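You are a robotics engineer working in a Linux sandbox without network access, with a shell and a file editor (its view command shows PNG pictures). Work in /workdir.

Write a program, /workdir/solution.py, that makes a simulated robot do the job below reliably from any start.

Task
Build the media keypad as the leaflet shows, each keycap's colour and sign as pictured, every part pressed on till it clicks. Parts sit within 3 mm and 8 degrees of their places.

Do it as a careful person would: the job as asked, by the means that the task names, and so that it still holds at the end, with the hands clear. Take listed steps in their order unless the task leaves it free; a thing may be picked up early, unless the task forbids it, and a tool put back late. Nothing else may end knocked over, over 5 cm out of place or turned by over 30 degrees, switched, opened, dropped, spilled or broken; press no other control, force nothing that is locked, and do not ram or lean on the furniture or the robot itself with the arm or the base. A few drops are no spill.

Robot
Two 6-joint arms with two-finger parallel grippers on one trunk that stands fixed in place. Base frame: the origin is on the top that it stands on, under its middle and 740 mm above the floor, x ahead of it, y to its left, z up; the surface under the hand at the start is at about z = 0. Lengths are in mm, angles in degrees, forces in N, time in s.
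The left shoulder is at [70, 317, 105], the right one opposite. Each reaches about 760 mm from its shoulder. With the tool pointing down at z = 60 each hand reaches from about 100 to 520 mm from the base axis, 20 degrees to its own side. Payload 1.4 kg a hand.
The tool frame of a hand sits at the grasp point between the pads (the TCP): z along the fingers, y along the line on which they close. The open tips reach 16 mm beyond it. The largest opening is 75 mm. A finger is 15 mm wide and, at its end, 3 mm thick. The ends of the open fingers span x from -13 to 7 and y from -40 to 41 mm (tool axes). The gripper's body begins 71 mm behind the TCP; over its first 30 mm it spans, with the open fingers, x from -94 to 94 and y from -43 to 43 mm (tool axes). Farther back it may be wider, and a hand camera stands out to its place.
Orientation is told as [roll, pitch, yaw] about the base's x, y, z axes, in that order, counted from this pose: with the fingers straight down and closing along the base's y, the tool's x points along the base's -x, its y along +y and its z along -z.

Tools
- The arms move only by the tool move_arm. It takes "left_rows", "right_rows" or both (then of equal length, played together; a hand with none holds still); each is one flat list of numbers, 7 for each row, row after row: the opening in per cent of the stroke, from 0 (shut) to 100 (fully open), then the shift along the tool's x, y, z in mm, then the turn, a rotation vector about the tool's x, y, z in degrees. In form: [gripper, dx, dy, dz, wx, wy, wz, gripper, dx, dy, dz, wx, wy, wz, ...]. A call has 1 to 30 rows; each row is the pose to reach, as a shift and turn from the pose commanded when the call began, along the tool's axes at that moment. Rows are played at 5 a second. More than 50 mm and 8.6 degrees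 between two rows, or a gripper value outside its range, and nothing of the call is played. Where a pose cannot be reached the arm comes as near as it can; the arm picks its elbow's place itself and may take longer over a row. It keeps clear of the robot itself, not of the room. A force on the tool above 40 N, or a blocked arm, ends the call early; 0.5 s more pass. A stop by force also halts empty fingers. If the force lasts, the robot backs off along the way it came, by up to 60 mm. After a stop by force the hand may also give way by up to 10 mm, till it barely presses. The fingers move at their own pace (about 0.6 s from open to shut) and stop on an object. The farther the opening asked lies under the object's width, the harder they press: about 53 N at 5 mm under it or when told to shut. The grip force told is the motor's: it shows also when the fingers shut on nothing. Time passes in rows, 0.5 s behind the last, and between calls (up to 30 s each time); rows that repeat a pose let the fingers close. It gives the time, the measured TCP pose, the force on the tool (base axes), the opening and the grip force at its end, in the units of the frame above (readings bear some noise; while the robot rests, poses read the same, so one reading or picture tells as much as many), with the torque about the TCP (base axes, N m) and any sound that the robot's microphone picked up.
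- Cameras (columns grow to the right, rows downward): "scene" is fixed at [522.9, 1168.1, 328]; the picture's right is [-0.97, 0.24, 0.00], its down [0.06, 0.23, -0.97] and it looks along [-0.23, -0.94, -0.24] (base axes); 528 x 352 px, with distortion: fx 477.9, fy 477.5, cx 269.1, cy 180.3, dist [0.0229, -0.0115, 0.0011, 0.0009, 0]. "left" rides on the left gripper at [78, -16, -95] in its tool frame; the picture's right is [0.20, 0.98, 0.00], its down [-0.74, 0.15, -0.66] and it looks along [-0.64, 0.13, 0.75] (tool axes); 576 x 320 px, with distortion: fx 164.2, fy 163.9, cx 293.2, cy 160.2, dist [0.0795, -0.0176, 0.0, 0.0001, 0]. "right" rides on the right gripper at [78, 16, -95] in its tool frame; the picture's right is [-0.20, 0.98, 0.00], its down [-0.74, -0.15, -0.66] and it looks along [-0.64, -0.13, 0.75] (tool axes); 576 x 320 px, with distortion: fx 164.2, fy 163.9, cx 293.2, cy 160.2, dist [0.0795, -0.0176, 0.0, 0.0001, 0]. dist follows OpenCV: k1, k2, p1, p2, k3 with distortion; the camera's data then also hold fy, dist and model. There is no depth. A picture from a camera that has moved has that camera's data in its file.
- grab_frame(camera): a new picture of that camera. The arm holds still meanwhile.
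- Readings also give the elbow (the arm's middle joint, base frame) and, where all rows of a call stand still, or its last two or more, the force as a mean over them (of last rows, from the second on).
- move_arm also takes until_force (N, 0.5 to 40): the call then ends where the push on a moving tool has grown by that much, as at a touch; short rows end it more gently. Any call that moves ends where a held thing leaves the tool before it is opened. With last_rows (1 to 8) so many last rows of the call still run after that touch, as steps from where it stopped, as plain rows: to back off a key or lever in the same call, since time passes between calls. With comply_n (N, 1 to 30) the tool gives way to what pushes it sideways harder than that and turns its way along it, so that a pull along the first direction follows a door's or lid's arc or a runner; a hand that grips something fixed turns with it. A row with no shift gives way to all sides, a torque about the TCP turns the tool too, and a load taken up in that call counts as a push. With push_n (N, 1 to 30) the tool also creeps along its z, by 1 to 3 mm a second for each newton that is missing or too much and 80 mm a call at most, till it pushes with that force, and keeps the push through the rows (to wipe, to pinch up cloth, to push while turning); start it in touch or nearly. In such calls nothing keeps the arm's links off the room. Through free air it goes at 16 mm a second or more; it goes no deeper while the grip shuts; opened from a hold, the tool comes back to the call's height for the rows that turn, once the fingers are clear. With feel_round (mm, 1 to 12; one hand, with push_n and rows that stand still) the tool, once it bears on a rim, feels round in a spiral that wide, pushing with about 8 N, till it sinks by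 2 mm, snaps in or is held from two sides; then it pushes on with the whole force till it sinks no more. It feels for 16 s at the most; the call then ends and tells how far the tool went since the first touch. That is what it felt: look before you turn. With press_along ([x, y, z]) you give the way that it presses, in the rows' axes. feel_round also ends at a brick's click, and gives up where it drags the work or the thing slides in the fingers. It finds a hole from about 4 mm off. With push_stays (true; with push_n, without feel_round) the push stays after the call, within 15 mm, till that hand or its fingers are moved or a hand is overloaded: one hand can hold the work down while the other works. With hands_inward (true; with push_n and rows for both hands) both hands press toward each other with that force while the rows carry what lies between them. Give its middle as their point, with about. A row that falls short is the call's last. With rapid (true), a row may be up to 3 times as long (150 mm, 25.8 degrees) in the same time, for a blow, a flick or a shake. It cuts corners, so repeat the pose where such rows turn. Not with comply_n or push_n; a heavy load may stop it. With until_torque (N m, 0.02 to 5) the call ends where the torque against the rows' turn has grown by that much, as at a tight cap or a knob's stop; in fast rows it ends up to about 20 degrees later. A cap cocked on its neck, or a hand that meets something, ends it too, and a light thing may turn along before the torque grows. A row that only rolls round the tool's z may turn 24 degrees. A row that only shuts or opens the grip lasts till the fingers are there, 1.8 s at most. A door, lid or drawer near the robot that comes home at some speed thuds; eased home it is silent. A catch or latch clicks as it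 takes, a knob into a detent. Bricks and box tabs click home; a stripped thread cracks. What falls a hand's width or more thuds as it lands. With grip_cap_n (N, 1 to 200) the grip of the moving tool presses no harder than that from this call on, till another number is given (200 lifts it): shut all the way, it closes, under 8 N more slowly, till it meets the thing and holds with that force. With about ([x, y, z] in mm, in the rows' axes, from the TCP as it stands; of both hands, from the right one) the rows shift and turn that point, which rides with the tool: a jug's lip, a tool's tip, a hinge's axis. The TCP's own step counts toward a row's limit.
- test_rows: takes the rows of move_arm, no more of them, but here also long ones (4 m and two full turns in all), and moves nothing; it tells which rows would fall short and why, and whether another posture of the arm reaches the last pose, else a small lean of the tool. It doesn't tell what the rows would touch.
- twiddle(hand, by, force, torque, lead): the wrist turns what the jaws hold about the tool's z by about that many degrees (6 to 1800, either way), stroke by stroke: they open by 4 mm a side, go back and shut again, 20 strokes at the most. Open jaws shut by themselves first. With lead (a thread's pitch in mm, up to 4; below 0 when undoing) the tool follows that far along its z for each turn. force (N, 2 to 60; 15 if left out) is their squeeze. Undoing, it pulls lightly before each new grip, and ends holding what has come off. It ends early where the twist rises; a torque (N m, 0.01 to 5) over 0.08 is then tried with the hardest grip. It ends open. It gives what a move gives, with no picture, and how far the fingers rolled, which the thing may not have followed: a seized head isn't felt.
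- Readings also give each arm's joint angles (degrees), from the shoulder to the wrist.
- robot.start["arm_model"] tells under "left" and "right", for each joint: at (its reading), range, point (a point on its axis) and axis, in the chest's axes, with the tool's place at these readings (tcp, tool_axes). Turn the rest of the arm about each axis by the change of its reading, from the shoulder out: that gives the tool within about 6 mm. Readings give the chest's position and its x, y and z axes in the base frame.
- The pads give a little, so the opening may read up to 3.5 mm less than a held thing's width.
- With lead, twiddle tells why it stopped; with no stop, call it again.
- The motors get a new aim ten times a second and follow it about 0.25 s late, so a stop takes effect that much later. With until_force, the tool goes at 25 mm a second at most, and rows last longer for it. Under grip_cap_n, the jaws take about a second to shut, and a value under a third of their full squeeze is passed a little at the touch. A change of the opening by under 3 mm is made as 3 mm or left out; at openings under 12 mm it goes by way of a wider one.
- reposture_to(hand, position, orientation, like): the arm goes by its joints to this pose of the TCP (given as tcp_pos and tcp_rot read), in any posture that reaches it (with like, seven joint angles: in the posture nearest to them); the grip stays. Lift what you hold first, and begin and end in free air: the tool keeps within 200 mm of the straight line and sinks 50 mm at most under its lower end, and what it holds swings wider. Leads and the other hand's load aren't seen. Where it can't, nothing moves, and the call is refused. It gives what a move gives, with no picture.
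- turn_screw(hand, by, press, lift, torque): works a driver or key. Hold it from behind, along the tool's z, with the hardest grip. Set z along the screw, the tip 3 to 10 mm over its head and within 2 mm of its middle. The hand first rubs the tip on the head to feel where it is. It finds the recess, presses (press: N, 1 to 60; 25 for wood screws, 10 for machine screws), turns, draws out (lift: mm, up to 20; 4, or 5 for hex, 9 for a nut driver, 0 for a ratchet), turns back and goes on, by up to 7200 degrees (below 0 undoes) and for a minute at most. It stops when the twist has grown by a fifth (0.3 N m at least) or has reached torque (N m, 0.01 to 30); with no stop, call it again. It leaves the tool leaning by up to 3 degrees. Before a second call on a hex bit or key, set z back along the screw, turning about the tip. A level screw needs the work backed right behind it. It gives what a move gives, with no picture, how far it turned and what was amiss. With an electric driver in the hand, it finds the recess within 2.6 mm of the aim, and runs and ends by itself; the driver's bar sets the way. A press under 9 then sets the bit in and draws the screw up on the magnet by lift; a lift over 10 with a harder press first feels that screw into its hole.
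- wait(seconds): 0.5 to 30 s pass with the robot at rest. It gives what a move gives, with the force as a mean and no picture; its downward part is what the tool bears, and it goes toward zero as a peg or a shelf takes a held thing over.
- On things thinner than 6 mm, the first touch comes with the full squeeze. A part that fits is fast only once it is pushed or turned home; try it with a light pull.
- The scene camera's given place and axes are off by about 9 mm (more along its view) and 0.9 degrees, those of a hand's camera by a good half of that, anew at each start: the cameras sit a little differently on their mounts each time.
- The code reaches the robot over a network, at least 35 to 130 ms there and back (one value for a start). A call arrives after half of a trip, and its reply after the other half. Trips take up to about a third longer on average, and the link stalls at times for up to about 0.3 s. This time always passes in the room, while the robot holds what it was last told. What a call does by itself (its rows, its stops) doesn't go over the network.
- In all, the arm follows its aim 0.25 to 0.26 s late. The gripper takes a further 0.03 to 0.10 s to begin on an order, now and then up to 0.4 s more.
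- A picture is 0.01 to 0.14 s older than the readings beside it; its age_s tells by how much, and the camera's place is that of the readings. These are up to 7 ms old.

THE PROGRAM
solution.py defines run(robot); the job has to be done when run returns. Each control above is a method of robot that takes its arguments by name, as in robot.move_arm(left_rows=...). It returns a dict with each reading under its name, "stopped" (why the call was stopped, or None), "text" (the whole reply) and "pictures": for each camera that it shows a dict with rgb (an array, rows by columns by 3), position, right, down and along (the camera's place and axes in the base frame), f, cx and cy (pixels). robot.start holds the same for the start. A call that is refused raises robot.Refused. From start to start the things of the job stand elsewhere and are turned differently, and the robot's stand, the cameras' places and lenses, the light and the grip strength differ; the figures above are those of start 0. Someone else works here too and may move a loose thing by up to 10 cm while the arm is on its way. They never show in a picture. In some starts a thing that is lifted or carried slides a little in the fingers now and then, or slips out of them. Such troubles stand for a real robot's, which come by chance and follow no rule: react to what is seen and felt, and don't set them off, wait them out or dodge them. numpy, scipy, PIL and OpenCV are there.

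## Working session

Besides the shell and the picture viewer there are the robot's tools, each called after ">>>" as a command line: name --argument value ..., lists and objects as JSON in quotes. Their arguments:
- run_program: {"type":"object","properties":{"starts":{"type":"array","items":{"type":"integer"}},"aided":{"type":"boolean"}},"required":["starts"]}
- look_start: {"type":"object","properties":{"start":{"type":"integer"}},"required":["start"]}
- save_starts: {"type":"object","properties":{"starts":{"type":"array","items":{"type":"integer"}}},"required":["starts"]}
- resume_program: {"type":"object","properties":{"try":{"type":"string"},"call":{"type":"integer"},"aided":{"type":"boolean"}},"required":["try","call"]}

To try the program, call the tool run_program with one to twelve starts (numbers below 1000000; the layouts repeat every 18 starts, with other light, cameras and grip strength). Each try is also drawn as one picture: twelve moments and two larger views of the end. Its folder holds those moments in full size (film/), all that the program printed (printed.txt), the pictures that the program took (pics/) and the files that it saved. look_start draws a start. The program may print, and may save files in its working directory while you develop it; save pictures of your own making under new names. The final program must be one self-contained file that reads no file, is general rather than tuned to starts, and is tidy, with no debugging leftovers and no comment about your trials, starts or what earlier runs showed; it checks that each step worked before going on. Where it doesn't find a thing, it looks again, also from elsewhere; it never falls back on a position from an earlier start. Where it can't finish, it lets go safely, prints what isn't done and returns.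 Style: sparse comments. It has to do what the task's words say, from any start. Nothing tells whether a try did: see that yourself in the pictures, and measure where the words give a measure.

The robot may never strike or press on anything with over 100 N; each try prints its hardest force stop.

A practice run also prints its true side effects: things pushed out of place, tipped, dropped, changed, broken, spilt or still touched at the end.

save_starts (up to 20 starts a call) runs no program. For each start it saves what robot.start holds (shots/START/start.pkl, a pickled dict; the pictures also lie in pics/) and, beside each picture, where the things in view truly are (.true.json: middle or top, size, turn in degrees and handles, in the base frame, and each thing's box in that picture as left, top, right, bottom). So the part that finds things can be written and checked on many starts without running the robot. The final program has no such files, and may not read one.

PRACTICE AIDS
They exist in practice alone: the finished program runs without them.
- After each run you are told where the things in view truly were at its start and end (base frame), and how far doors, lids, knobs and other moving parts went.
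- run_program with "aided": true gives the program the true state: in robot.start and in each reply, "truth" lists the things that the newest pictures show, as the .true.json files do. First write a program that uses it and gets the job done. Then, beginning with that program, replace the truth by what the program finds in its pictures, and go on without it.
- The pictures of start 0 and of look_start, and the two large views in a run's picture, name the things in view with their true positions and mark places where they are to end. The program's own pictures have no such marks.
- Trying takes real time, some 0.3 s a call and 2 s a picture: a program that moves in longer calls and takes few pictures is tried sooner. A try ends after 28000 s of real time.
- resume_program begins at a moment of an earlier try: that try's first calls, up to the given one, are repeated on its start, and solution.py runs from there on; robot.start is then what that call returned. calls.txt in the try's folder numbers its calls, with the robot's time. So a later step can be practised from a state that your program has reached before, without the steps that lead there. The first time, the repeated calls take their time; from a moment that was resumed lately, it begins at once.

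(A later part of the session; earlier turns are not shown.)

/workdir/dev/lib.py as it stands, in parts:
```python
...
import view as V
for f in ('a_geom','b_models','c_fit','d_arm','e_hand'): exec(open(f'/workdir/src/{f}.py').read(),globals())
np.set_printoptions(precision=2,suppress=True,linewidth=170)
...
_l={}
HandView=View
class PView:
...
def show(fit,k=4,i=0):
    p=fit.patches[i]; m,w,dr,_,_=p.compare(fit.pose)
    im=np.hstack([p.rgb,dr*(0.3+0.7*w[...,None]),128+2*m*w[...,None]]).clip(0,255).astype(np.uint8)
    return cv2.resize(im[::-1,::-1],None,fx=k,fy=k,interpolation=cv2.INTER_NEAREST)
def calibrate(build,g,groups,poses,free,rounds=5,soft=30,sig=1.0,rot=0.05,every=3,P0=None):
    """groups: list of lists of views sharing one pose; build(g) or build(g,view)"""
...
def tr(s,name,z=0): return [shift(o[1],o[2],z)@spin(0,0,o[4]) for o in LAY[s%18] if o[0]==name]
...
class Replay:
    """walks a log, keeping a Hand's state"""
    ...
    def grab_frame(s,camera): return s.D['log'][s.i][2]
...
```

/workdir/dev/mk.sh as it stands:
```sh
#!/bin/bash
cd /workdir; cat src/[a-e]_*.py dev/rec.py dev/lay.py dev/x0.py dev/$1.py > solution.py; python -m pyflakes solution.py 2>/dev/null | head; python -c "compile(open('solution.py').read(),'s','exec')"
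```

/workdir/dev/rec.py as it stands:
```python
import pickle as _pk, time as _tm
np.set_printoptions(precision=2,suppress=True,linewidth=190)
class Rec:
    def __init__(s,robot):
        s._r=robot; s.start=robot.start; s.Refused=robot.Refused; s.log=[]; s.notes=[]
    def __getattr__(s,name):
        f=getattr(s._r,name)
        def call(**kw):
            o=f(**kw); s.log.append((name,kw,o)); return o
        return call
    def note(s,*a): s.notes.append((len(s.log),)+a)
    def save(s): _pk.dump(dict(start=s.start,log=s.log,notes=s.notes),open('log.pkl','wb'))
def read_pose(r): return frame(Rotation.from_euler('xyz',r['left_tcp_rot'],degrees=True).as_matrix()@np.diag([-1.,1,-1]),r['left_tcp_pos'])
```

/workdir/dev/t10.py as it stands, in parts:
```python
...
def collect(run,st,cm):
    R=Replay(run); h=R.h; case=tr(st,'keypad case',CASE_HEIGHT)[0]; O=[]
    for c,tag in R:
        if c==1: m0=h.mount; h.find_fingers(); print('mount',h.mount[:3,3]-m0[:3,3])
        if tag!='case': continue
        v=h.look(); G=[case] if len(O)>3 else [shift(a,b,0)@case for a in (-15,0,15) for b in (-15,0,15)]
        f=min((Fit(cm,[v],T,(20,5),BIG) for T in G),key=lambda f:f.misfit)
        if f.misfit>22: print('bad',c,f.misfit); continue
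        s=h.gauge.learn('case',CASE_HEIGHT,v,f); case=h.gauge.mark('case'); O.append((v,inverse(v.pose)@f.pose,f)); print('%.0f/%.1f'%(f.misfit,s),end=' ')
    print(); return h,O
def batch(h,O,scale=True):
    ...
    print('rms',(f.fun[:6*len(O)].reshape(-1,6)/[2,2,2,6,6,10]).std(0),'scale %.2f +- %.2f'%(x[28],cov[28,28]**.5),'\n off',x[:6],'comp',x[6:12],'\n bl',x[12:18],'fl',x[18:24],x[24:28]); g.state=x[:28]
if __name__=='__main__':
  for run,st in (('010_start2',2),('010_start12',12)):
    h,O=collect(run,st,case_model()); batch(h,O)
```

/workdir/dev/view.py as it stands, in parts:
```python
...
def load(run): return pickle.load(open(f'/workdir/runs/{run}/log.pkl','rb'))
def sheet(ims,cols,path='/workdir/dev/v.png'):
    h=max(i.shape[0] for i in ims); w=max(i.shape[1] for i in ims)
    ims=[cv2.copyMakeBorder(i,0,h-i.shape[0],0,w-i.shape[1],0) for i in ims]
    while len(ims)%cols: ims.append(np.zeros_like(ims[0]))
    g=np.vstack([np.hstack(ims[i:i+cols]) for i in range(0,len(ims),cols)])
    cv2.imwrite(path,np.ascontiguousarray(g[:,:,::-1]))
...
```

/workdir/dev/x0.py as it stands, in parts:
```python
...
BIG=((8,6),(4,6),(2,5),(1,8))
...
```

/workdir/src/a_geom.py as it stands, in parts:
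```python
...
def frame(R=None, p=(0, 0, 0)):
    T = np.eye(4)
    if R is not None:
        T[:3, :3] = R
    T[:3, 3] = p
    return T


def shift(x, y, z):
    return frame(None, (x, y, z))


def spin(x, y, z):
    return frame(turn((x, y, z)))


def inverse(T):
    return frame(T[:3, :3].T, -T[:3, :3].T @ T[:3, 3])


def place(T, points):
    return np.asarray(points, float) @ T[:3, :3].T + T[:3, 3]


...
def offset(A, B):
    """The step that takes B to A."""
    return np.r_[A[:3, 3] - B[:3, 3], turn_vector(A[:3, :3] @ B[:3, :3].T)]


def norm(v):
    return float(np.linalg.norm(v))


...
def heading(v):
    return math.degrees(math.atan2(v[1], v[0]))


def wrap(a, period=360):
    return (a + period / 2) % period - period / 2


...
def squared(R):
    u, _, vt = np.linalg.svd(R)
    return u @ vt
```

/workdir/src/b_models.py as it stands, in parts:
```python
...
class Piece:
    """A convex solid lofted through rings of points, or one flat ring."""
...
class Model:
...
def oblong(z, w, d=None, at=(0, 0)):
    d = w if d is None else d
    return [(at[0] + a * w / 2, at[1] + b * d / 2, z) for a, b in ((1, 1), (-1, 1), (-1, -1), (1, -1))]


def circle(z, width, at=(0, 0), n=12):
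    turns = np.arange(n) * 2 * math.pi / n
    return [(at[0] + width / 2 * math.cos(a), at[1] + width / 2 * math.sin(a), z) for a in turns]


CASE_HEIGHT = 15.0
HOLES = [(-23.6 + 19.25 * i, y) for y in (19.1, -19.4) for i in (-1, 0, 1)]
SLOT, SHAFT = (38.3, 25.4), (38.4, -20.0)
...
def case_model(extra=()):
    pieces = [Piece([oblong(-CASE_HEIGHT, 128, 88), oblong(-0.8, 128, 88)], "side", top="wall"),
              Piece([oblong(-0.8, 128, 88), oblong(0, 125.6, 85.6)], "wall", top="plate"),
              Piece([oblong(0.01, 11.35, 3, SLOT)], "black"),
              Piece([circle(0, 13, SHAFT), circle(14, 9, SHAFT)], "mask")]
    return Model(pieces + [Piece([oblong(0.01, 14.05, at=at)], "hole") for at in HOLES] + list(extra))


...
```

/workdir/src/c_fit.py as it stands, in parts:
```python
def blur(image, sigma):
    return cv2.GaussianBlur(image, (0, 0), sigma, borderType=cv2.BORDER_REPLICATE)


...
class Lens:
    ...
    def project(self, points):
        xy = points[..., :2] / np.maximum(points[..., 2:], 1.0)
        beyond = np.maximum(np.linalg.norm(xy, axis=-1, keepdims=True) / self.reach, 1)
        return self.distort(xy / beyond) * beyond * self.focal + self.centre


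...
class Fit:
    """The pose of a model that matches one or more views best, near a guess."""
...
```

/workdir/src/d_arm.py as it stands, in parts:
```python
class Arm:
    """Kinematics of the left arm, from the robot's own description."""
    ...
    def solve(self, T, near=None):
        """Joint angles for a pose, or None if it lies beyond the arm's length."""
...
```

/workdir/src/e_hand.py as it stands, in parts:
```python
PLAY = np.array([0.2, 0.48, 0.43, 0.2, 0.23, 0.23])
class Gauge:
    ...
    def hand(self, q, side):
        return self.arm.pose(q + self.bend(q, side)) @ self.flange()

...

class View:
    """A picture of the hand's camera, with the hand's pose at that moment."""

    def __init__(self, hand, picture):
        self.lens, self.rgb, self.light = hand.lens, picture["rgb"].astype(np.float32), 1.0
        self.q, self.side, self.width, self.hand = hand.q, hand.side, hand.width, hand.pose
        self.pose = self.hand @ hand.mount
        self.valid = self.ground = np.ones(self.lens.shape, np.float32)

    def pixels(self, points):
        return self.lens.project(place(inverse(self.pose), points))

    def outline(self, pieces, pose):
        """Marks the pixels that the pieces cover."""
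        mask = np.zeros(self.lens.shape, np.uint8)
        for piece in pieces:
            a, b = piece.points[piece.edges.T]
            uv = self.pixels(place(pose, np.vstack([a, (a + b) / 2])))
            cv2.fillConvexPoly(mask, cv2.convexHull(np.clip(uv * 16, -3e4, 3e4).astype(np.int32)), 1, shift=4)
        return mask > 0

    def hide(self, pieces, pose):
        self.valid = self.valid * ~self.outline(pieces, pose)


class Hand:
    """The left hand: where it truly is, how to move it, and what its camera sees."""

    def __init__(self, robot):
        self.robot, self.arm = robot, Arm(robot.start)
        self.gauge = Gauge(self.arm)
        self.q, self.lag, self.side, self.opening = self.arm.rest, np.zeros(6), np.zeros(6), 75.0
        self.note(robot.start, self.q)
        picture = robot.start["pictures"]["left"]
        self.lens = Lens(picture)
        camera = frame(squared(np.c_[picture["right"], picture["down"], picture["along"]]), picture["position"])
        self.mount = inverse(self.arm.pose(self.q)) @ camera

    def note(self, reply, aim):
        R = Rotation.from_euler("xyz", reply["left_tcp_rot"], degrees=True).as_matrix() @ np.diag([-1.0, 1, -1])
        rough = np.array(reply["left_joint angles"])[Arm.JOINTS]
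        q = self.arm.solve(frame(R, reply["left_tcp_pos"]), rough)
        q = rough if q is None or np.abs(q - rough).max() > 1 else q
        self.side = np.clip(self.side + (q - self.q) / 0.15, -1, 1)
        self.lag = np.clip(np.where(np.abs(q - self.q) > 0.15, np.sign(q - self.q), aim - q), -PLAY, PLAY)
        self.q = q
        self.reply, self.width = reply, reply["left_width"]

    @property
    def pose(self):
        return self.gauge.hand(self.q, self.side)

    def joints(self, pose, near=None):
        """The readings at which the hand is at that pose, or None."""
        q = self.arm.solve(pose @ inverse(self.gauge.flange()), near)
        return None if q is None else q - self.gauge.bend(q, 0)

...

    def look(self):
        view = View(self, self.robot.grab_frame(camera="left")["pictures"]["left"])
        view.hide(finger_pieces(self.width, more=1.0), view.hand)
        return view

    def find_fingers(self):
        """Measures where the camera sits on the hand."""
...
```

View /workdir/dev/v.png

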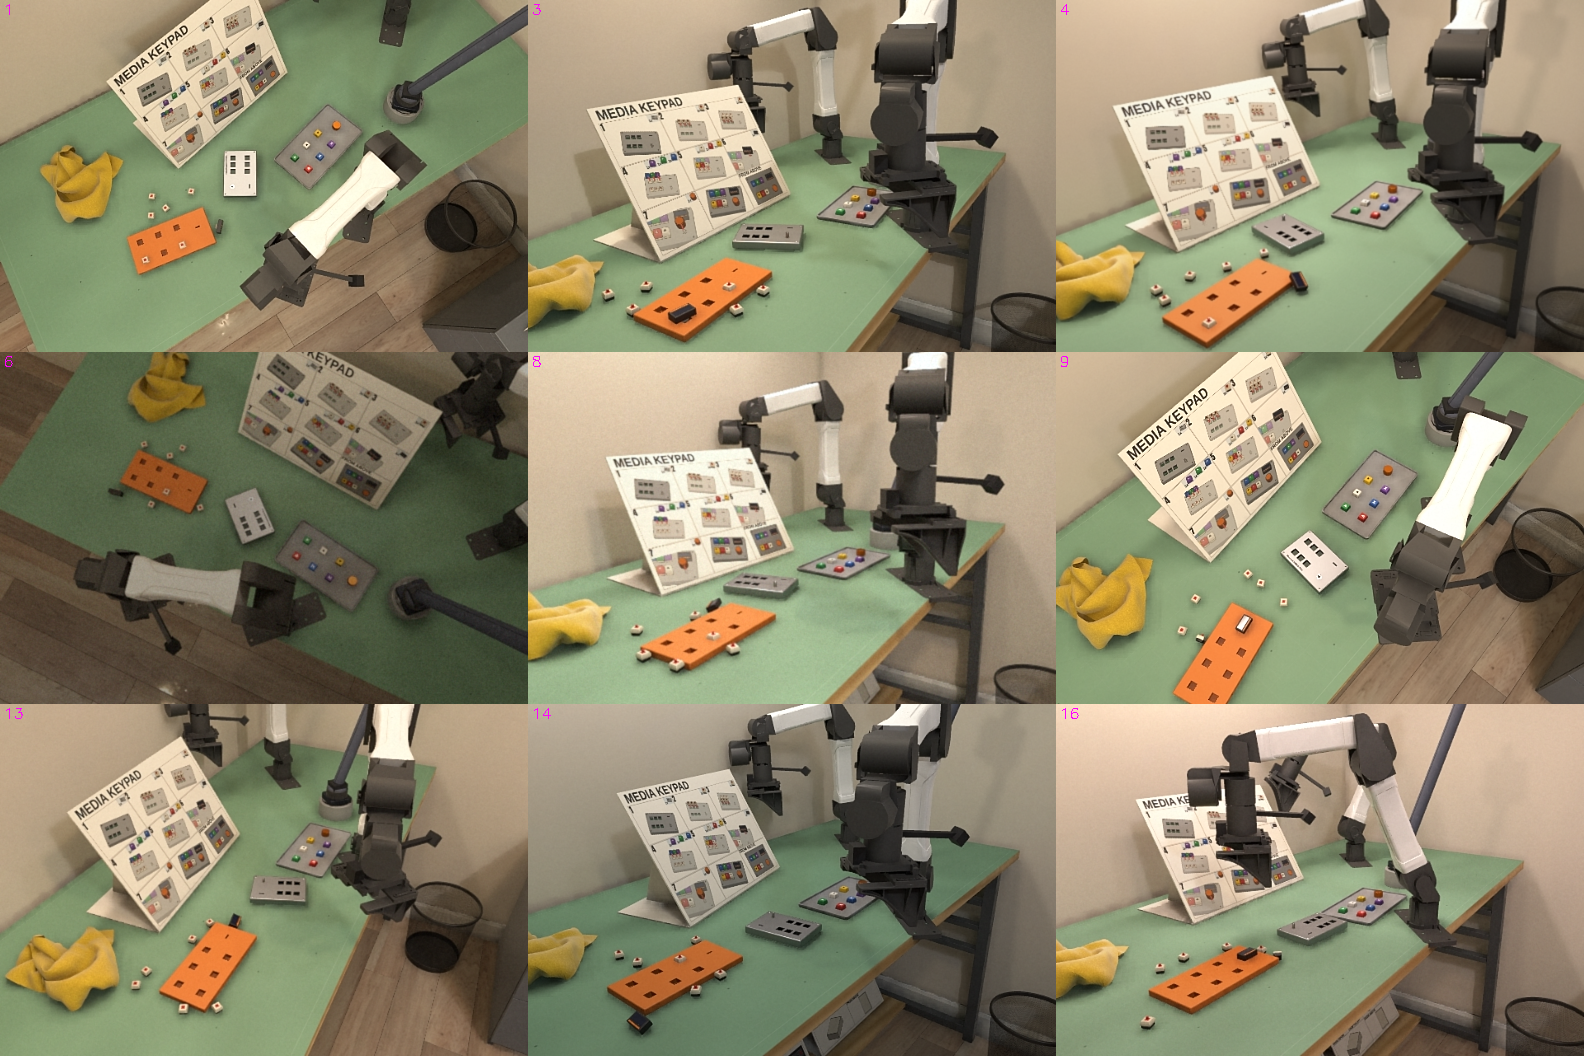

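```bash
cd /workdir && python - <<'EOF'
s=open('src/e_hand.py').read()
a=s.index("class View:"); b=s.index("class Hand:")
s=s[:a]+s[b:]
s=s.replace('''    def look(self):
        view = View(self, self.robot.grab_frame(camera="left")["pictures"]["left"])
        view.hide(''','''    def picture(self):
        view = View(self.robot.grab_frame(camera="left")["pictures"]["left"], self.lens, self.balance)
        view.q, view.side, view.balance_before = self.q, self.side, self.balance
        self.balance = view.balance
        return self.locate(view)

    def locate(self, view):
        view.hand = self.gauge.hand(view.q, view.side)
        view.pose = view.hand @ self.mount
        return view

    def look(self):
        view = self.picture()
        view.hide(''').replace("view.q, view.side, view.balance_before = self.q, self.side, self.balance\n        self.balance = view.balance","view.q, view.side, self.balance = self.q, self.side, view.balance")
s=s.replace('''        view = View(self, self.robot.grab_frame(camera="left")["pictures"]["left"])
        fit =''','''        view = self.picture()
        fit =''')
s=s.replace('''        picture = robot.start["pictures"]["left"]
        self.lens = Lens(picture)
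        camera = frame(squared(np.c_[picture["right"], picture["down"], picture["along"]]), picture["position"])
        self.mount = inverse(self.arm.pose(self.q)) @ camera
''','''        view = View(robot.start["pictures"]["left"])
        self.lens, self.balance, self.mount = view.lens, view.balance, inverse(self.arm.pose(self.q)) @ view.pose
''')
open('src/e_hand.py','w').write(s)
EOF
cat > src/d_view.py <<'EOF'
TABLE = np.array([130, 152, 114], np.float32)


def ramp(value, low, high):
    return np.clip((value - low) / (high - low), 0, 1)


class View:
    """A picture with its colours balanced on the table's green, and what each pixel looks like."""

    def __init__(self, picture, lens=None, balance=None):
        self.lens, self.light = lens or Lens(picture), 1.0
        self.pose = frame(squared(np.c_[picture["right"], picture["down"], picture["along"]]), picture["position"])
        self.rgb = picture["rgb"].astype(np.float32)
        soft = blur(self.rgb, 1.0)
        r, g, b = soft.transpose(2, 0, 1)
        green = (g > r * 0.99) & (g > b * 1.12) & (g < r * 1.5) & (g > 45)
        if balance is None:
            balance = TABLE / np.median(soft[green], 0) if green.any() else np.ones(3, np.float32)
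        elif green.mean() > 0.12:
            balance = 0.8 * balance + 0.2 * TABLE / np.median(soft[green], 0)
        self.balance = balance
        self.rgb *= balance
        self.valid = np.ones(self.lens.shape, np.float32)
        r, g, b = blur(self.rgb, 0.6).transpose(2, 0, 1) + 6
        level, warm, yellowish = (r + g + b) / 3, (r - g) / (r + g), (g - b) / (g + b)
        table = ramp(-warm, 0.005, 0.045) * ramp(yellowish, 0.03, 0.08) * ramp(warm, -0.3, -0.2)
        orange = ramp(warm, 0.18, 0.26) * ramp(yellowish, 0.1, 0.2)
        grey = ramp(-warm, -0.12, -0.08) * ramp(-yellowish, -0.2, -0.14) * (1 - table)
        around = cv2.morphologyEx(level, cv2.MORPH_CLOSE, np.ones((25, 25), np.uint8))
        self.looks = {"table": table, "orange": orange, "grey": grey * ramp(level, 55, 85),
                      "paper": grey * ramp(level, 130, 230), "dark": ramp(1 - level / around, 0.15, 0.55)}
        self.ground = ((table + orange > 0.6) & (level > 40)).astype(np.float32)

    def pixels(self, points):
        return self.lens.project(place(inverse(self.pose), points))

    def sample(self, image, points):
        """The image's values at a grid of points; zero outside the picture."""
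        uv = self.pixels(points).astype(np.float32)
        return cv2.remap(image, uv[..., 0], uv[..., 1], cv2.INTER_LINEAR)

    def outline(self, pieces, pose):
        """Marks the pixels that the pieces cover."""
        mask = np.zeros(self.lens.shape, np.uint8)
        for piece in pieces:
            a, b = piece.points[piece.edges.T]
            uv = self.pixels(place(pose, np.vstack([a, (a + b) / 2])))
            cv2.fillConvexPoly(mask, cv2.convexHull(np.clip(uv * 16, -3e4, 3e4).astype(np.int32)), 1, shift=4)
        return mask > 0

    def hide(self, pieces, pose):
        self.valid = self.valid * ~self.outline(pieces, pose)


def border(z, w, d, count=6):
    corners = np.array(oblong(z, w, d))
    return np.vstack([np.linspace(a, b, count, endpoint=False) for a, b in zip(corners, np.roll(corners, 1, 0))])


def search(views, probes, centre, radius, cell=4.0, yaws=range(0, 360, 4), keep=1):
    """The places on the table where probes (look, weight, points) fit the views best, with their scores."""
    pad = int(max(np.linalg.norm(np.array(points)[:, :2], axis=1).max() for _, _, points in probes) / cell) + 2
    half = int(radius / cell)
    steps = np.arange(-half - pad, half + pad + 1) * cell
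    x, y = np.meshgrid(centre[0] + steps, centre[1] + steps, indexing="ij")
    maps, seen, taps = {}, {}, []
    for look, weight, points in probes:
        for point in points:
            z = round(point[2])
            if (look, z) not in maps:
                grid = np.dstack([x, y, np.full_like(x, z)])
                if z not in seen:
                    seen[z] = np.maximum(sum(v.sample(v.valid, grid) for v in views), 1)
                maps[look, z] = blur(sum(v.sample((v.looks[look] - 0.5) * v.valid, grid) for v in views) / seen[z], 0.5)
            taps.append((maps[look, z], weight / len(points), point))
    size, spots = 2 * half + 1, np.array([point for _, _, point in taps])
    scores = np.zeros((len(yaws), size, size), np.float32)
    for score, yaw in zip(scores, yaws):
        for (image, weight, _), (i, j, _) in zip(taps, np.round(place(spin(0, 0, yaw), spots) / cell).astype(int) + pad):
            score += weight * image[i:i + size, j:j + size]
    scores *= 2 / sum(abs(weight) for _, weight, _ in probes)
    found = []
    for _ in range(keep):
        k, i, j = np.unravel_index(scores.argmax(), scores.shape)
        found.append((float(scores[k, i, j]), shift(x[i + pad, 0], y[0, j + pad], 0) @ spin(0, 0, yaws[k])))
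        near = int(20 / cell)
        scores[np.abs(wrap(np.array(yaws) - yaws[k])) < 30, max(i - near, 0):i + near, max(j - near, 0):j + near] = -1
    return found


EOF
cat > src/f_things.py <<'EOF'
def at_height(z, places):
    return [(x, y, z) for x, y in places]


def case_probes(filled=0):
    holes = at_height(CASE_HEIGHT, HOLES[filled:] + [SLOT])
    plain = at_height(CASE_HEIGHT, [(x, y) for x in (14, 54) for y in (-20, 0, 20)] + [(x, 0) for x, _ in HOLES[:3]])
    return [("grey", 1, border(CASE_HEIGHT, 118, 78)), ("grey", -0.5, border(CASE_HEIGHT, 140, 100)),
            ("table", 0.5, border(0, 146, 106)), ("grey", 0.5, plain), ("dark", -0.5, plain), ("dark", 1, holes)]


def holder_probes():
    return [("orange", 1, border(12, 192, 88, 8)), ("orange", -1, border(12, 218, 114, 8))]


def tray_probes():
    return [("grey", 1, border(6, 214, 114, 8)), ("table", 1, border(4, 244, 144, 8)),
            ("paper", -0.5, border(6, 150, 90, 4))]


def leaflet_face():
    """The printed face's frame in the leaflet's own: x along its foot, y up its slope."""
    return shift(0, -96, 0) @ spin(63, 0, 0)


def leaflet_probes():
    def rim(side, low, high):
        return place(leaflet_face(), [(x, low, 0) for x in np.linspace(-200, 200, 12)]
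                     + [(x, y, 0) for x in (-side, side) for y in (40, 100, 160, 220, 280)]
                     + [(x, high, 0) for x in (-100, 0, 100)])

    return [("paper", 1, rim(204, 6, 290)), ("paper", -1, rim(218, -8, 306)),
            ("table", 0.5, [(x, -108, 0) for x in np.linspace(-200, 200, 12)])]


EOF
cd dev; sed -i "s/'d_arm','e_hand')/'d_arm','d_view','e_hand','f_things')/; s/^HandView=View//" lib.py; sed -i 's/src\/\[a-e\]_/src\/[a-f]_/' mk.sh
cat > t12.py <<'EOF'
from lib import *
for s in list(range(0,21))+[36,37,1001]:
    S=pickle.load(open(f'../shots/{s}/start.pkl','rb')); v=View(S['pictures']['scene']); o=[]; t=time.time()
    for name,pr,per,kw in (('keypad case',case_probes(),360,dict(yaws=range(0,360,6))),('switch holder',holder_probes(),180,dict(yaws=range(0,180,5),cell=6)),('keycap tray',tray_probes(),180,dict(yaws=range(0,180,5),cell=6)),('keypad leaflet',leaflet_probes(),360,dict(cell=8,yaws=range(0,360,3)))):
        (sc,T),(s2,T2)=search([v],pr,(350,300),380,keep=2,**kw); G=tr(s,name)
        e=offset(T,G[0]) if G else offset(T,np.eye(4))
        o.append('%s %.2f/%.2f %s(%4.0f %4.0f %4.0f)'%(name[-6:],sc,s2,' ' if G else '*',e[0],e[1],wrap(e[5],per)))
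    print(s,*o,'%.1f'%(time.time()-t))
EOF
python t12.py
```

```text
0 d case 0.67/0.46  (  -7  -26   -3) holder 0.75/0.37  (  -7   -5    0) p tray 0.64/0.49  (   0  -21    3) eaflet 0.45/0.39 *( 526   28 -132) 0.2
1 d case 0.91/0.58  ( -10   -9   -3) holder 0.88/0.45  ( -12   -5   -1) p tray 0.84/0.48  (  -8  -11   -1) eaflet 0.55/0.42 *( 518   84 -123) 0.2
2 d case 0.68/0.45  (  -4  -27    2) holder 0.68/0.40  (  -1    1    0) p tray 0.53/0.46  (  84   57  -11) eaflet 0.40/0.37  (  12  -16    0) 0.2
3 d case 0.79/0.52  (  -9   14    1) holder 0.88/0.41  (  -7   31    0) p tray 0.49/0.48  ( 203   64   20) eaflet 0.51/0.41 *( 486  140 -135) 0.2
4 d case 0.63/0.45  ( -15   30    3) holder 0.52/0.29 *( 512  552   45) p tray 0.77/0.46  ( -14   28   -1) eaflet 0.46/0.41 *( 534  172 -138) 0.2
5 d case 0.69/0.50  (   0   -4    1) holder 0.71/0.39  (   3   11   -2) p tray 0.47/0.44  (  85   82  -10) eaflet 0.48/0.40  (   4   -6   -2) 0.2
6 d case 0.84/0.54  (  -3   13    4) holder 0.83/0.43 *( 488  474   45) p tray 0.87/0.48  (  -2   13    0) eaflet 0.56/0.48  (  -4   10    1) 0.2
7 d case 0.86/0.53  (   3    5    3) holder 0.86/0.43  (   5    7    0) p tray 0.82/0.49  (   2    2    2) eaflet 0.52/0.37 *( 470  100 -147) 0.2
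8 d case 0.64/0.45  ( -10   18   -3) holder 0.60/0.34 *( 482  492   45) p tray 0.70/0.49  (  -9   17   -2) eaflet 0.46/0.40  (  -6   34    2) 0.2
9 d case 0.86/0.54  (  -3    0   -3) holder 0.74/0.45 *( 536  558   60) p tray 0.88/0.49  (  -4   -1   -1) eaflet 0.52/0.40 *( 526  124 -129) 0.2
10 d case 0.74/0.52  ( -12  -17    2) holder 0.69/0.53 *( 488  462   45) p tray 0.50/0.49  ( -10  -17    0) eaflet 0.42/0.39  (  -8  -20   -1) 0.2
11 d case 0.85/0.52  ( -12    0   -2) holder 0.80/0.41  ( -18   -4    0) p tray 0.75/0.45  ( -11    6    1) eaflet 0.61/0.42 *( 510   44 -138) 0.2
12 d case 0.81/0.49  (  -8  -13    1) holder 0.81/0.42  (  -7    1    0) p tray 0.50/0.45  ( 180   58   -2) eaflet 0.39/0.35  (  -9  -13   -2) 0.3
13 d case 0.83/0.55  ( -18  -38    0) holder 0.85/0.43  ( -13  -23    0) p tray 0.65/0.52  ( -15  -42    1) eaflet 0.49/0.39 *( 510   92 -129) 0.2
14 d case 0.76/0.51  (  -7   10    1) holder 0.83/0.43 *( 524  516   45) p tray 0.50/0.49  ( 104  115   -8) eaflet 0.50/0.44 *( 502  108 -123) 0.2
15 d case 0.85/0.55  (  15    9    1) holder 0.83/0.42 *( 506  474   45) p tray 0.83/0.48  (  12   10    0) eaflet 0.43/0.42  (  46   40    0) 0.3
16 d case 0.68/0.47  (  10   14    3) holder 0.75/0.46  (   5   19    0) p tray 0.61/0.51  (  18   17    1) eaflet 0.50/0.45 *( 494   12 -132) 0.2
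17 d case 0.75/0.51  (  -5  -31    3) holder 0.65/0.41 *( 530  492   45) p tray 0.51/0.44  (  -7  -31    3) eaflet 0.48/0.41 *( 550  100 -129) 0.2
18 d case 0.90/0.53  (  -7    6   -3) holder 0.84/0.40  (  -7    7    0) p tray 0.83/0.47  (  -6    3   -2) eaflet 0.58/0.40 *( 518   68 -132) 0.2
19 d case 0.83/0.56  ( -10    7   -3) holder 0.91/0.44  (  -6   13   -1) p tray 0.73/0.46  (  -8    1   -1) eaflet 0.48/0.41 *( 526  108 -123) 0.2
20 d case 0.70/0.55  (   8   -3    2) holder 0.82/0.42  (   5   13    0) p tray 0.63/0.56  ( 102   69   -6) eaflet 0.50/0.44  (  20   16    0) 0.3
36 d case 0.90/0.53  (   1  -10   -3) holder 0.87/0.41  (  -1   -5    0) p tray 0.83/0.47  (   0  -15    3) eaflet 0.55/0.43 *( 534   44 -129) 0.2
37 d case 0.83/0.56  (  26  -21   -3) holder 0.88/0.45  (  30  -11   -1) p tray 0.44/0.43  ( 280  115  -51) eaflet 0.57/0.43 *( 558   68 -123) 0.3
1001 d case 0.77/0.51  ( -20   -4   -2) holder 0.87/0.44  ( -18    2    0) p tray 0.72/0.50  ( -23    0   -4) eaflet 0.60/0.47 *( 502   36 -138) 0.2
```

```bash
cd /workdir/dev && python - <<'EOF'
s=open('t10.py').read()
a=s.index("        v=h.look(); G="); b=s.index("        if f.misfit>22")
s=s[:a]+"""        v=h.look(); sc,T=search([v],case_probes(),case[:2,3],70,3,np.arange(-18,19,3)+heading(case[:3,0]))[0]
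        f=Fit(cm,[v],shift(0,0,CASE_HEIGHT)@T,(20,5),BIG); print('(%.2f)'%sc,end='')
"""+s[b:]
open('t10.py','w').write(s)
EOF
python t10.py
```

```text
mount [ 9.35  2.62 -1.12]
(0.86)14/0.7 (0.75)16/17.6 (0.77)18/8.1 (0.68)16/14.2 (0.92)15/6.8 (0.92)15/3.4 (0.82)20/9.1 (0.81)22/9.5 (0.88)14/6.7 (0.73)15/15.5 (0.86)11/11.8 (0.86)13/8.8 (0.84)17/21.2 (0.79)20/5.1 (0.87)13/11.6 (0.78)20/14.8 (0.83)20/32.3 (0.86)17/7.7 (0.74)14/12.7 (0.82)12/8.2 (0.80)19/13.9 (0.80)18/5.6 (0.83)16/8.0 (0.84)16/7.3 (0.78)15/8.6 (0.80)14/6.7 
rms [4.04 1.88 3.63 1.32 0.92 0.72] scale -5.06 +- 0.21 
 off [ 4.33 -5.6   5.94 -2.64 -1.09 -0.11] comp [-0.    0.23  0.07 -0.99  0.94 -0.  ] 
 bl [ 0.29 -0.    0.01  0.11  0.23  0.12] fl [-9.08  0.85 -1.33  0.07  0.5  -0.02] [288.38 260.55  13.72 -66.69]
mount [ 3.3   5.63 -3.11]
(0.78)15/2.9 (0.52)14/9.6 (0.90)13/12.4 (0.59)16/11.6 (0.59)12/9.1 (0.80)14/14.7 (0.50)14/16.6 (0.69)11/37.7 (0.72)11/29.2 (0.81)12/11.0 (0.69)15/16.7 (0.61)18/18.5 (0.70)17/15.4 (0.67)18/18.6 (0.66)17/16.0 (0.81)12/15.5 (0.79)17/59.5 (0.80)12/14.3 (0.83)11/14.1 (0.80)15/13.8 (0.79)11/18.8 (0.54)16/18.1 (0.57)18/15.2 (0.83)14/13.5 (0.80)16/4.9 (0.72)17/27.6 
rms [4.16 6.78 7.67 2.48 1.63 1.03] scale -0.60 +- 0.24 
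 off [-9.21 -9.04 -0.22 -0.92  1.7   0.08] comp [ 0.    0.23  1.52 -0.8  -0.22 -0.  ] 
 bl [-0.18  0.01  0.02  0.07  0.14  0.01] fl [-10.57  -1.46   0.5   -0.42   0.24   0.04] [358.65 347.72  14.84 -33.74]
```

```bash
cd /workdir/dev && cat > t13.py <<'EOF'
from lib import *
R=Replay('010_start12'); h=R.h; m0=h.mount.copy(); ims=[]; cm=case_model(); case=tr(12,'keypad case',15)[0]
for c,tag in R:
    if c==1: h.find_fingers()
    if tag!='case': continue
    p=R.grab_frame('left')['pictures']['left']; cam=View(p,h.lens).pose
    v=h.look(); sc,T=search([v],case_probes(),case[:2,3],70,3,np.arange(-18,19,3)+heading(case[:3,0]))[0]
    f=Fit(cm,[v],shift(0,0,CASE_HEIGHT)@T,(20,5),BIG)
    print(c,offset(cam,h.arm.pose(h.q)@m0),p.get('age_s'),'%.2f'%sc,offset(f.pose,case),f.doubt[:3])
    if len(ims)<6: ims.append(show(f,2))
V.sheet(ims,2)
EOF
python t13.py
```

```text
4 [-0.29 -0.28  0.33 -0.08  0.    0.02] 0.017 0.78 [-10.34  -4.41   7.48  -3.69   1.42  -1.3 ] [0.21 0.07 0.19]
6 [ 0.04 -0.03 -0.16  0.07 -0.06 -0.  ] 0.041 0.82 [-12.49  -0.47  13.59  -5.77   1.38  -1.56] [0.1  0.02 0.08]
8 [ 0.01  0.32  0.28 -0.13  0.05  0.02] 0.022 0.92 [ 1.2   1.35 -1.95 -1.38  1.12 -0.04] [0.06 0.05 0.12]
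10 [ 0.12 -0.41 -0.11 -0.06 -0.08  0.02] 0.046 0.75 [-20.28  -3.68  16.13  -3.85   1.61  -1.3 ] [0.28 0.06 0.19]
12 [-0.1   0.27 -0.2  -0.18  0.05 -0.04] 0.047 0.60 [ 1.83  1.84 -0.09 -0.76  0.36  0.2 ] [0.1  0.08 0.13]
14 [ 0.06  0.28 -0.01 -0.11  0.03 -0.02] 0.017 0.80 [-14.11  -6.87  13.    -4.98   2.14  -1.42] [0.11 0.04 0.09]
16 [ 1.15  0.13  0.8  -0.2   0.08  0.11] 0.018 0.78 [ 0.64  0.11 -0.7   0.28  0.02  0.35] [0.06 0.02 0.07]
18 [ 0.06 -1.03 -0.05  0.05 -0.02  0.07] 0.03 0.74 [-1.97 -2.36  4.75  1.73  1.34  1.36] [0.11 0.07 0.14]
20 [ 0.62 -0.24  0.01  0.09  0.04  0.05] 0.02 0.84 [ 2.86 -0.36  0.78 -0.29 -0.26 -0.2 ] [0.06 0.04 0.09]
22 [ 0.01  0.32 -0.17 -0.05 -0.01 -0.03] 0.044 0.83 [-0.36 -1.39  0.93 -0.7   1.23  0.02] [0.09 0.04 0.13]
24 [ 0.22 -0.51 -0.09 -0.01 -0.07  0.06] 0.044 0.77 [-8.68 -4.63  7.54 -2.62  1.43 -0.57] [0.07 0.03 0.04]
26 [-0.51  0.44  0.38 -0.05 -0.07 -0.01] 0.033 0.74 [-11.41   1.22  14.02  -6.46   0.16  -1.88] [0.25 0.07 0.23]
28 [-0.69  0.4  -0.18 -0.12  0.02  0.06] 0.047 0.79 [-3.8   4.52  3.43 -3.62 -1.1  -0.27] [0.43 0.36 0.39]
30 [ 0.36  0.2  -0.   -0.2   0.06  0.01] 0.023 0.77 [-2.84  3.14  4.61 -4.36 -0.69 -1.15] [0.17 0.09 0.15]
32 [ 0.05  0.11 -0.18 -0.23  0.07 -0.04] 0.045 0.75 [-13.55   1.34  10.74  -4.03   0.76  -1.77] [0.25 0.05 0.19]
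34 [ 0.21  0.67 -0.42 -0.14  0.19  0.06] 0.025 0.83 [ 2.38  0.74 -2.1  -0.66  0.37  0.09] [0.04 0.08 0.1 ]
37 [ 0.4  -0.37  0.15  0.04 -0.04  0.05] 0.029 0.83 [  3.09 -46.58  29.2   -4.09   7.49   3.17] [0.13 0.18 0.2 ]
39 [ 0.14  0.18  0.17 -0.08  0.05 -0.05] 0.024 0.84 [ 1.79  1.8   0.65 -1.62  1.17  0.26] [0.03 0.02 0.07]
41 [-0.2   0.26  0.21 -0.11  0.1   0.09] 0.048 0.91 [-3.1   0.78 -1.93 -0.94  1.37  0.14] [0.04 0.02 0.08]
43 [-0.03 -0.24  0.08 -0.07 -0.06  0.08] 0.028 0.84 [ 0.23  0.02 -0.99 -0.89  0.67  0.04] [0.1  0.07 0.13]
45 [ 0.34 -0.39  0.03  0.03 -0.    0.03] 0.043 0.81 [ 2.53 -1.49 -0.24  0.8  -0.11  0.07] [0.03 0.06 0.1 ]
47 [-0.52  0.05  0.11 -0.08 -0.02  0.09] 0.015 0.76 [-11.18   8.22   5.93  -1.71   0.63  -1.15] [0.25 0.14 0.15]
49 [ 0.11  0.36 -0.14 -0.15 -0.   -0.02] 0.018 0.73 [-10.6    6.59   6.75  -1.78   0.67  -1.13] [0.32 0.17 0.19]
51 [ 0.03 -0.04 -0.12 -0.15  0.   -0.01] 0.02 0.85 [ 1.31  1.64 -1.84 -0.66  0.58  0.09] [0.1  0.1  0.16]
53 [-0.16  0.43  1.1  -0.1  -0.09  0.02] 0.042 0.80 [-4.4   2.03  1.62 -0.82  1.45  0.14] [0.18 0.1  0.25]
55 [-0.1   0.3   0.09 -0.11 -0.    0.09] 0.032 0.82 [-7.28  2.42 12.14 -7.49 -0.3  -1.87] [0.16 0.05 0.16]
```

View /workdir/dev/v.png

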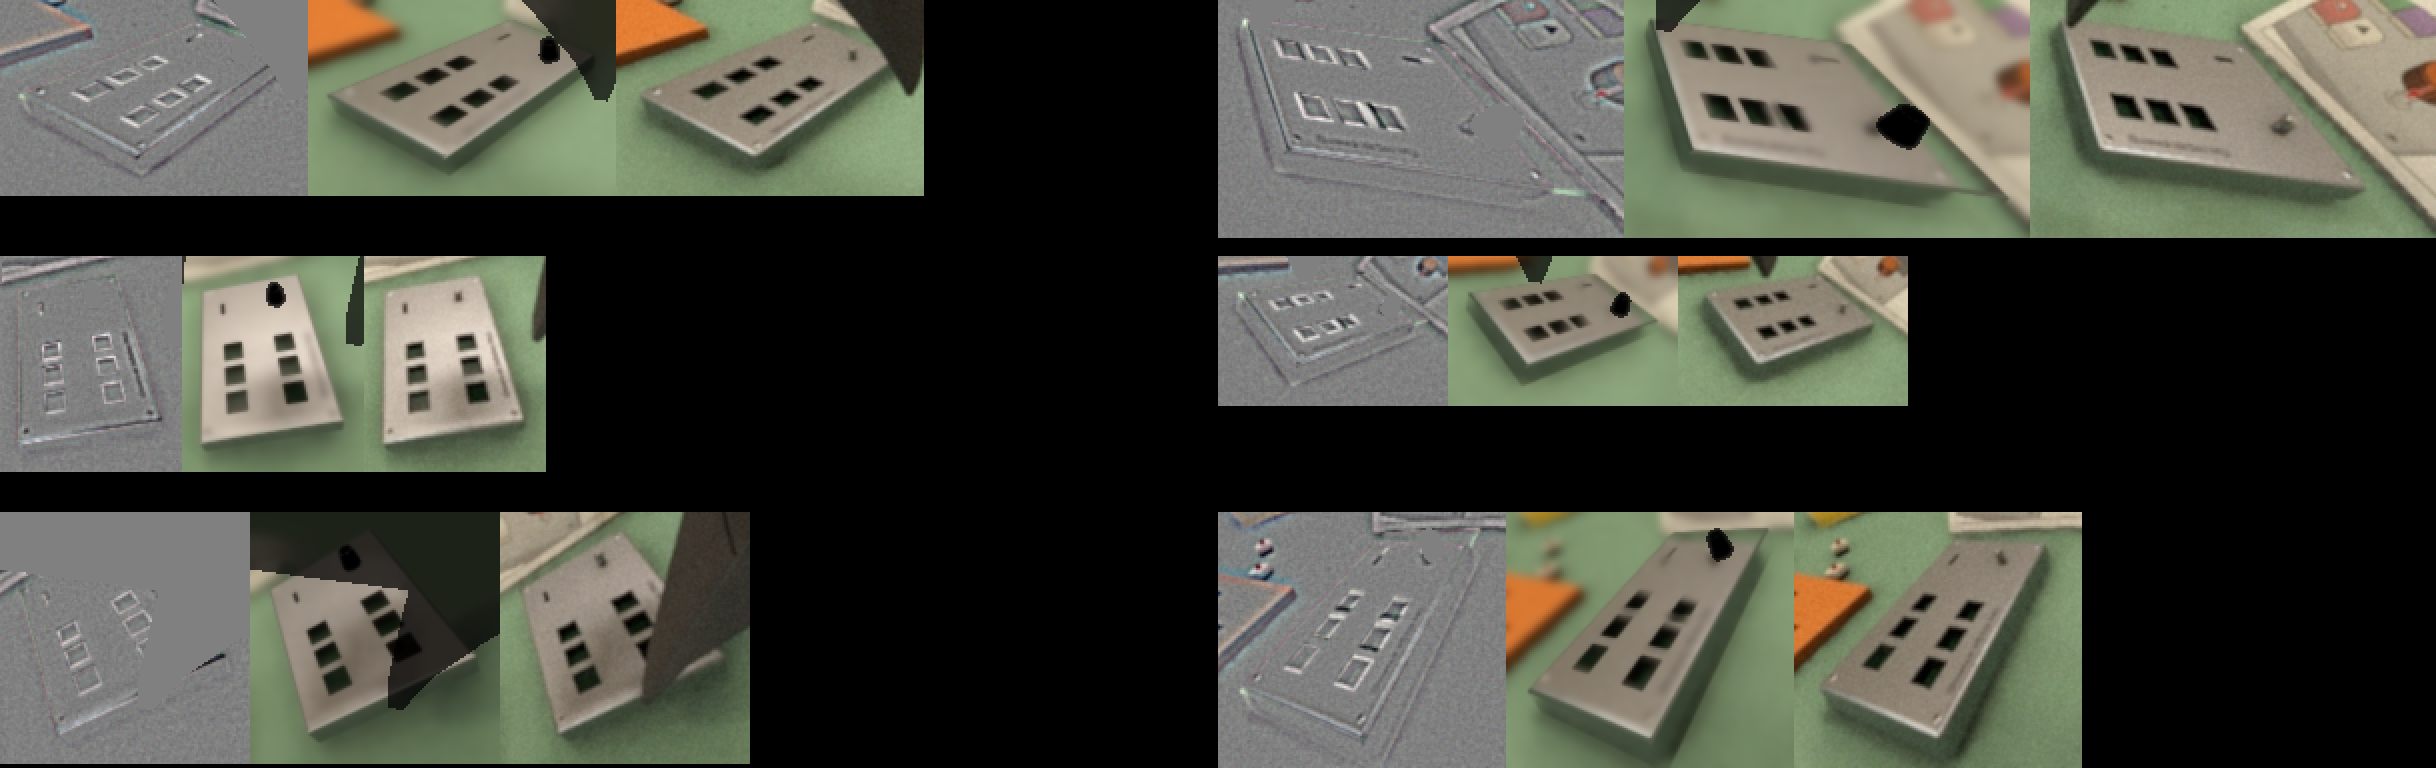

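```bash
cd /workdir && python - <<'EOF'
s=open('src/e_hand.py').read()
s=s.replace('''        view.q, view.side, self.balance = self.q, self.side, view.balance
''','''        self.follow(view.pose @ inverse(self.drawn_mount), self.q, self.q + self.lag)
        view.q, view.side, self.balance = self.q, self.side, view.balance
''')
s=s.replace('''inverse(self.arm.pose(self.q)) @ view.pose
''','''inverse(self.arm.pose(self.q)) @ view.pose
        self.drawn_mount = self.mount
''')
a=s.index("        rough = np.array(reply"); b=s.index("    @property")
s=s[:a]+'''        self.follow(frame(R, reply["left_tcp_pos"]), np.array(reply["left_joint angles"])[Arm.JOINTS], aim)
        self.reply, self.width = reply, reply["left_width"]

    def follow(self, tool, rough, aim):
        q = self.arm.solve(tool, rough)
        q = rough if q is None or np.abs(q - rough).max() > 1 else q
        self.side = np.clip(self.side + (q - self.q) / 0.15, -1, 1)
        self.lag = np.clip(np.where(np.abs(q - self.q) > 0.15, np.sign(q - self.q), aim - q), -PLAY, PLAY)
        self.q = q

'''+s[b:]
open('src/e_hand.py','w').write(s)
s=open('dev/t10.py').read()
s=s.replace("f=Fit(cm,[v],shift(0,0,CASE_HEIGHT)@T,(20,5),BIG); print('(%.2f)'%sc,end='')","""T=shift(0,0,CASE_HEIGHT)@T; f=Fit(cm,[v],T,(8,3),((2,12),(1,12)))
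        if v.sample(v.valid,place(f.pose,at_height(0,HOLES+[SLOT]))[None]).min()<.9: continue""")
s=s.replace("if __name__","""def holes_model():
    return Model([Piece([oblong(-1,140,100)],'mask'),Piece([oblong(-.5,116,72,(0,2))],'plate'),Piece([oblong(0.01, 11.35, 3, SLOT)], "black"),Piece([circle(0, 13, SHAFT), circle(14, 9, SHAFT)], "mask")]+[Piece([oblong(0.01,14.05,at=at)],'hole') for at in HOLES])
if __name__""").replace("collect(run,st,case_model())","collect(run,st,holes_model())").replace("(('010_start2',2),('010_start12',12))","(('010_start2',2),('010_start12',12))")
open('dev/t10.py','w').write(s)
EOF
cd dev; python t10.py
```

```text
mount [ 9.35  2.62 -1.12]
10/0.3 10/4.2 13/4.5 13/2.3 11/3.4 13/3.6 13/3.2 8/4.0 11/1.9 10/2.2 11/4.0 15/2.5 13/2.8 13/1.5 14/2.1 8/3.5 13/2.8 14/1.7 
rms [0.71 0.62 0.75 0.36 0.29 0.1 ] scale -1.83 +- 0.26 
 off [-0.   -0.71  0.15 -0.9  -1.28 -0.14] comp [ 0.    0.1   0.14  0.02 -0.39 -0.  ] 
 bl [ 0.15  0.    0.   -0.    0.14  0.07] fl [-1.37 -0.44 -1.84 -0.29 -0.34  0.03] [306.21 275.75  15.34 -62.39]
mount [ 3.3   5.63 -3.11]
12/0.8 12/2.2 12/2.9 15/2.1 11/2.8 9/2.3 9/2.9 11/1.9 13/2.9 15/3.6 16/3.2 16/2.0 15/3.3 13/1.3 15/3.1 10/3.6 14/4.0 13/5.5 15/4.1 15/1.9 15/1.0 13/3.0 
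rms [0.8  0.7  0.66 0.43 0.25 0.17] scale -2.17 +- 0.26 
 off [-0.   -0.3   1.06  0.22  0.04 -0.19] comp [-0.    0.06 -0.19  1.04  0.38  0.  ] 
 bl [ 0.2   0.   -0.    0.02  0.12  0.06] fl [-0.89  0.3  -0.37 -0.23 -0.37  0.01] [388.23 297.6   15.46 -43.09]
```

```bash
cd /workdir/dev && cat > t14.py <<'EOF'
from t10 import *
def cm(g):
    hs,x0,yb,yf,sx,sy,sw,sd,W,D,bv,bh,pitch=g
    P=[Piece([oblong(-17,136,96),oblong(-7,128,88)],'mask'),Piece([oblong(-7,W+2*bv,D+2*bv),oblong(-bh,W+2*bv,D+2*bv)],'side',top='wall'),Piece([oblong(-bh,W+2*bv,D+2*bv),oblong(0,W,D)],'wall',top='plate'),
       Piece([oblong(0.01,sw,sd,(sx,sy))],"black"),Piece([circle(0,13,(38,-20)),circle(14,9,(38,-20))],"mask")]
    return Model(P+[Piece([oblong(.01,hs,at=(x0+i*pitch,y))],'hole') for y in (yb,yf) for i in (-1,0,1)])
g=np.array([13.9,-23.3,18.85,-19.15,37.8,25.07,11.2,3,124,84.5,1.5,1.2,19])
if __name__=='__main__':
  G=[];P=[]
  for run,st in (('010_start2',2),('010_start12',12)):
    h,O=collect(run,st,holes_model()); O.sort(key=lambda o:norm(o[1][:3,3]))
    for v,M,f in O[:7]: f=Fit(cm(g),[v],f.pose,(8,3),((1,12),)); G.append([v]); P.append(f.pose)
  g,P=calibrate(cm,g,G,P,list(range(12)),rounds=9,every=4)
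  for run,st in (('010_start2',2),('010_start12',12)):
    h,O=collect(run,st,cm(g)); batch(h,O)
  V.sheet([show(Fit(cm(g),G[i],P[i],(8,3),((1,4),)),2) for i in (0,7)],1)
EOF
python t14.py
```

```text
mount [ 9.35  2.62 -1.12]
10/0.3 10/4.2 13/4.5 13/2.3 11/3.4 13/3.6 13/3.2 8/4.0 11/1.9 10/2.2 11/4.0 15/2.5 13/2.8 13/1.5 14/2.1 8/3.5 13/2.8 14/1.7 
mount [ 3.3   5.63 -3.11]
12/0.8 12/2.2 12/2.9 15/2.1 11/2.8 9/2.3 9/2.9 11/1.9 13/2.9 15/3.6 16/3.2 16/2.0 15/3.3 13/1.3 15/3.1 10/3.6 14/4.0 13/5.5 15/4.1 15/1.9 15/1.0 13/3.0 
0 12083 [ 13.65 -23.1   18.97 -19.23  38.16  24.99  11.23   2.84 124.27  84.66   1.36   1.19  19.  ]
4 10321 [ 13.48 -22.75  19.09 -19.16  38.53  25.09  11.18   2.79 124.93  85.24   1.03   1.01  19.  ]
8 10176 [ 13.5  -22.6   19.18 -19.13  38.68  25.21  11.16   2.81 125.27  85.67   0.92   0.82  19.  ]
sd [0.01 0.01 0.01 0.01 0.04 0.02 0.08 0.06 0.02 0.02 0.01 0.02]
mount [ 9.35  2.62 -1.12]
12/0.9 13/7.2 15/5.4 16/3.1 17/5.6 15/4.4 14/4.2 10/5.1 13/4.9 13/2.7 12/5.5 16/3.3 15/4.1 15/2.1 14/3.9 12/4.1 14/4.4 17/3.6 
rms [0.92 0.77 1.49 0.47 0.46 0.27] scale 0.33 +- 0.26 
 off [ 0.06 -0.58 -0.2  -0.62 -0.96 -0.24] comp [-0.    0.03  0.09  0.31 -0.39  0.  ] 
 bl [ 0.21 -0.    0.   -0.    0.18  0.06] fl [-1.1  -0.86 -0.28 -0.21 -0.14  0.05] [308.62 276.32  15.29 -62.57]
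mount [ 3.3   5.63 -3.11]
11/0.8 11/3.6 13/3.4 16/15.9 11/2.3 9/4.8 9/3.0 10/2.7 13/3.6 17/4.7 19/10.2 13/4.8 14/3.3 11/5.7 17/3.0 9/7.3 15/4.1 14/5.9 15/3.3 16/2.5 15/1.6 10/4.1 
rms [2.09 0.8  2.03 0.94 0.42 0.38] scale -0.16 +- 0.26 
 off [-0.87 -1.4   0.03 -0.03  0.34 -0.38] comp [ 0.   -0.01  0.23  0.32  2.25 -0.  ] 
 bl [0.22 0.   0.   0.03 0.21 0.07] fl [-2.91 -0.21  0.26 -0.4   0.19  0.04] [385.4  303.7   14.55 -42.55]
```

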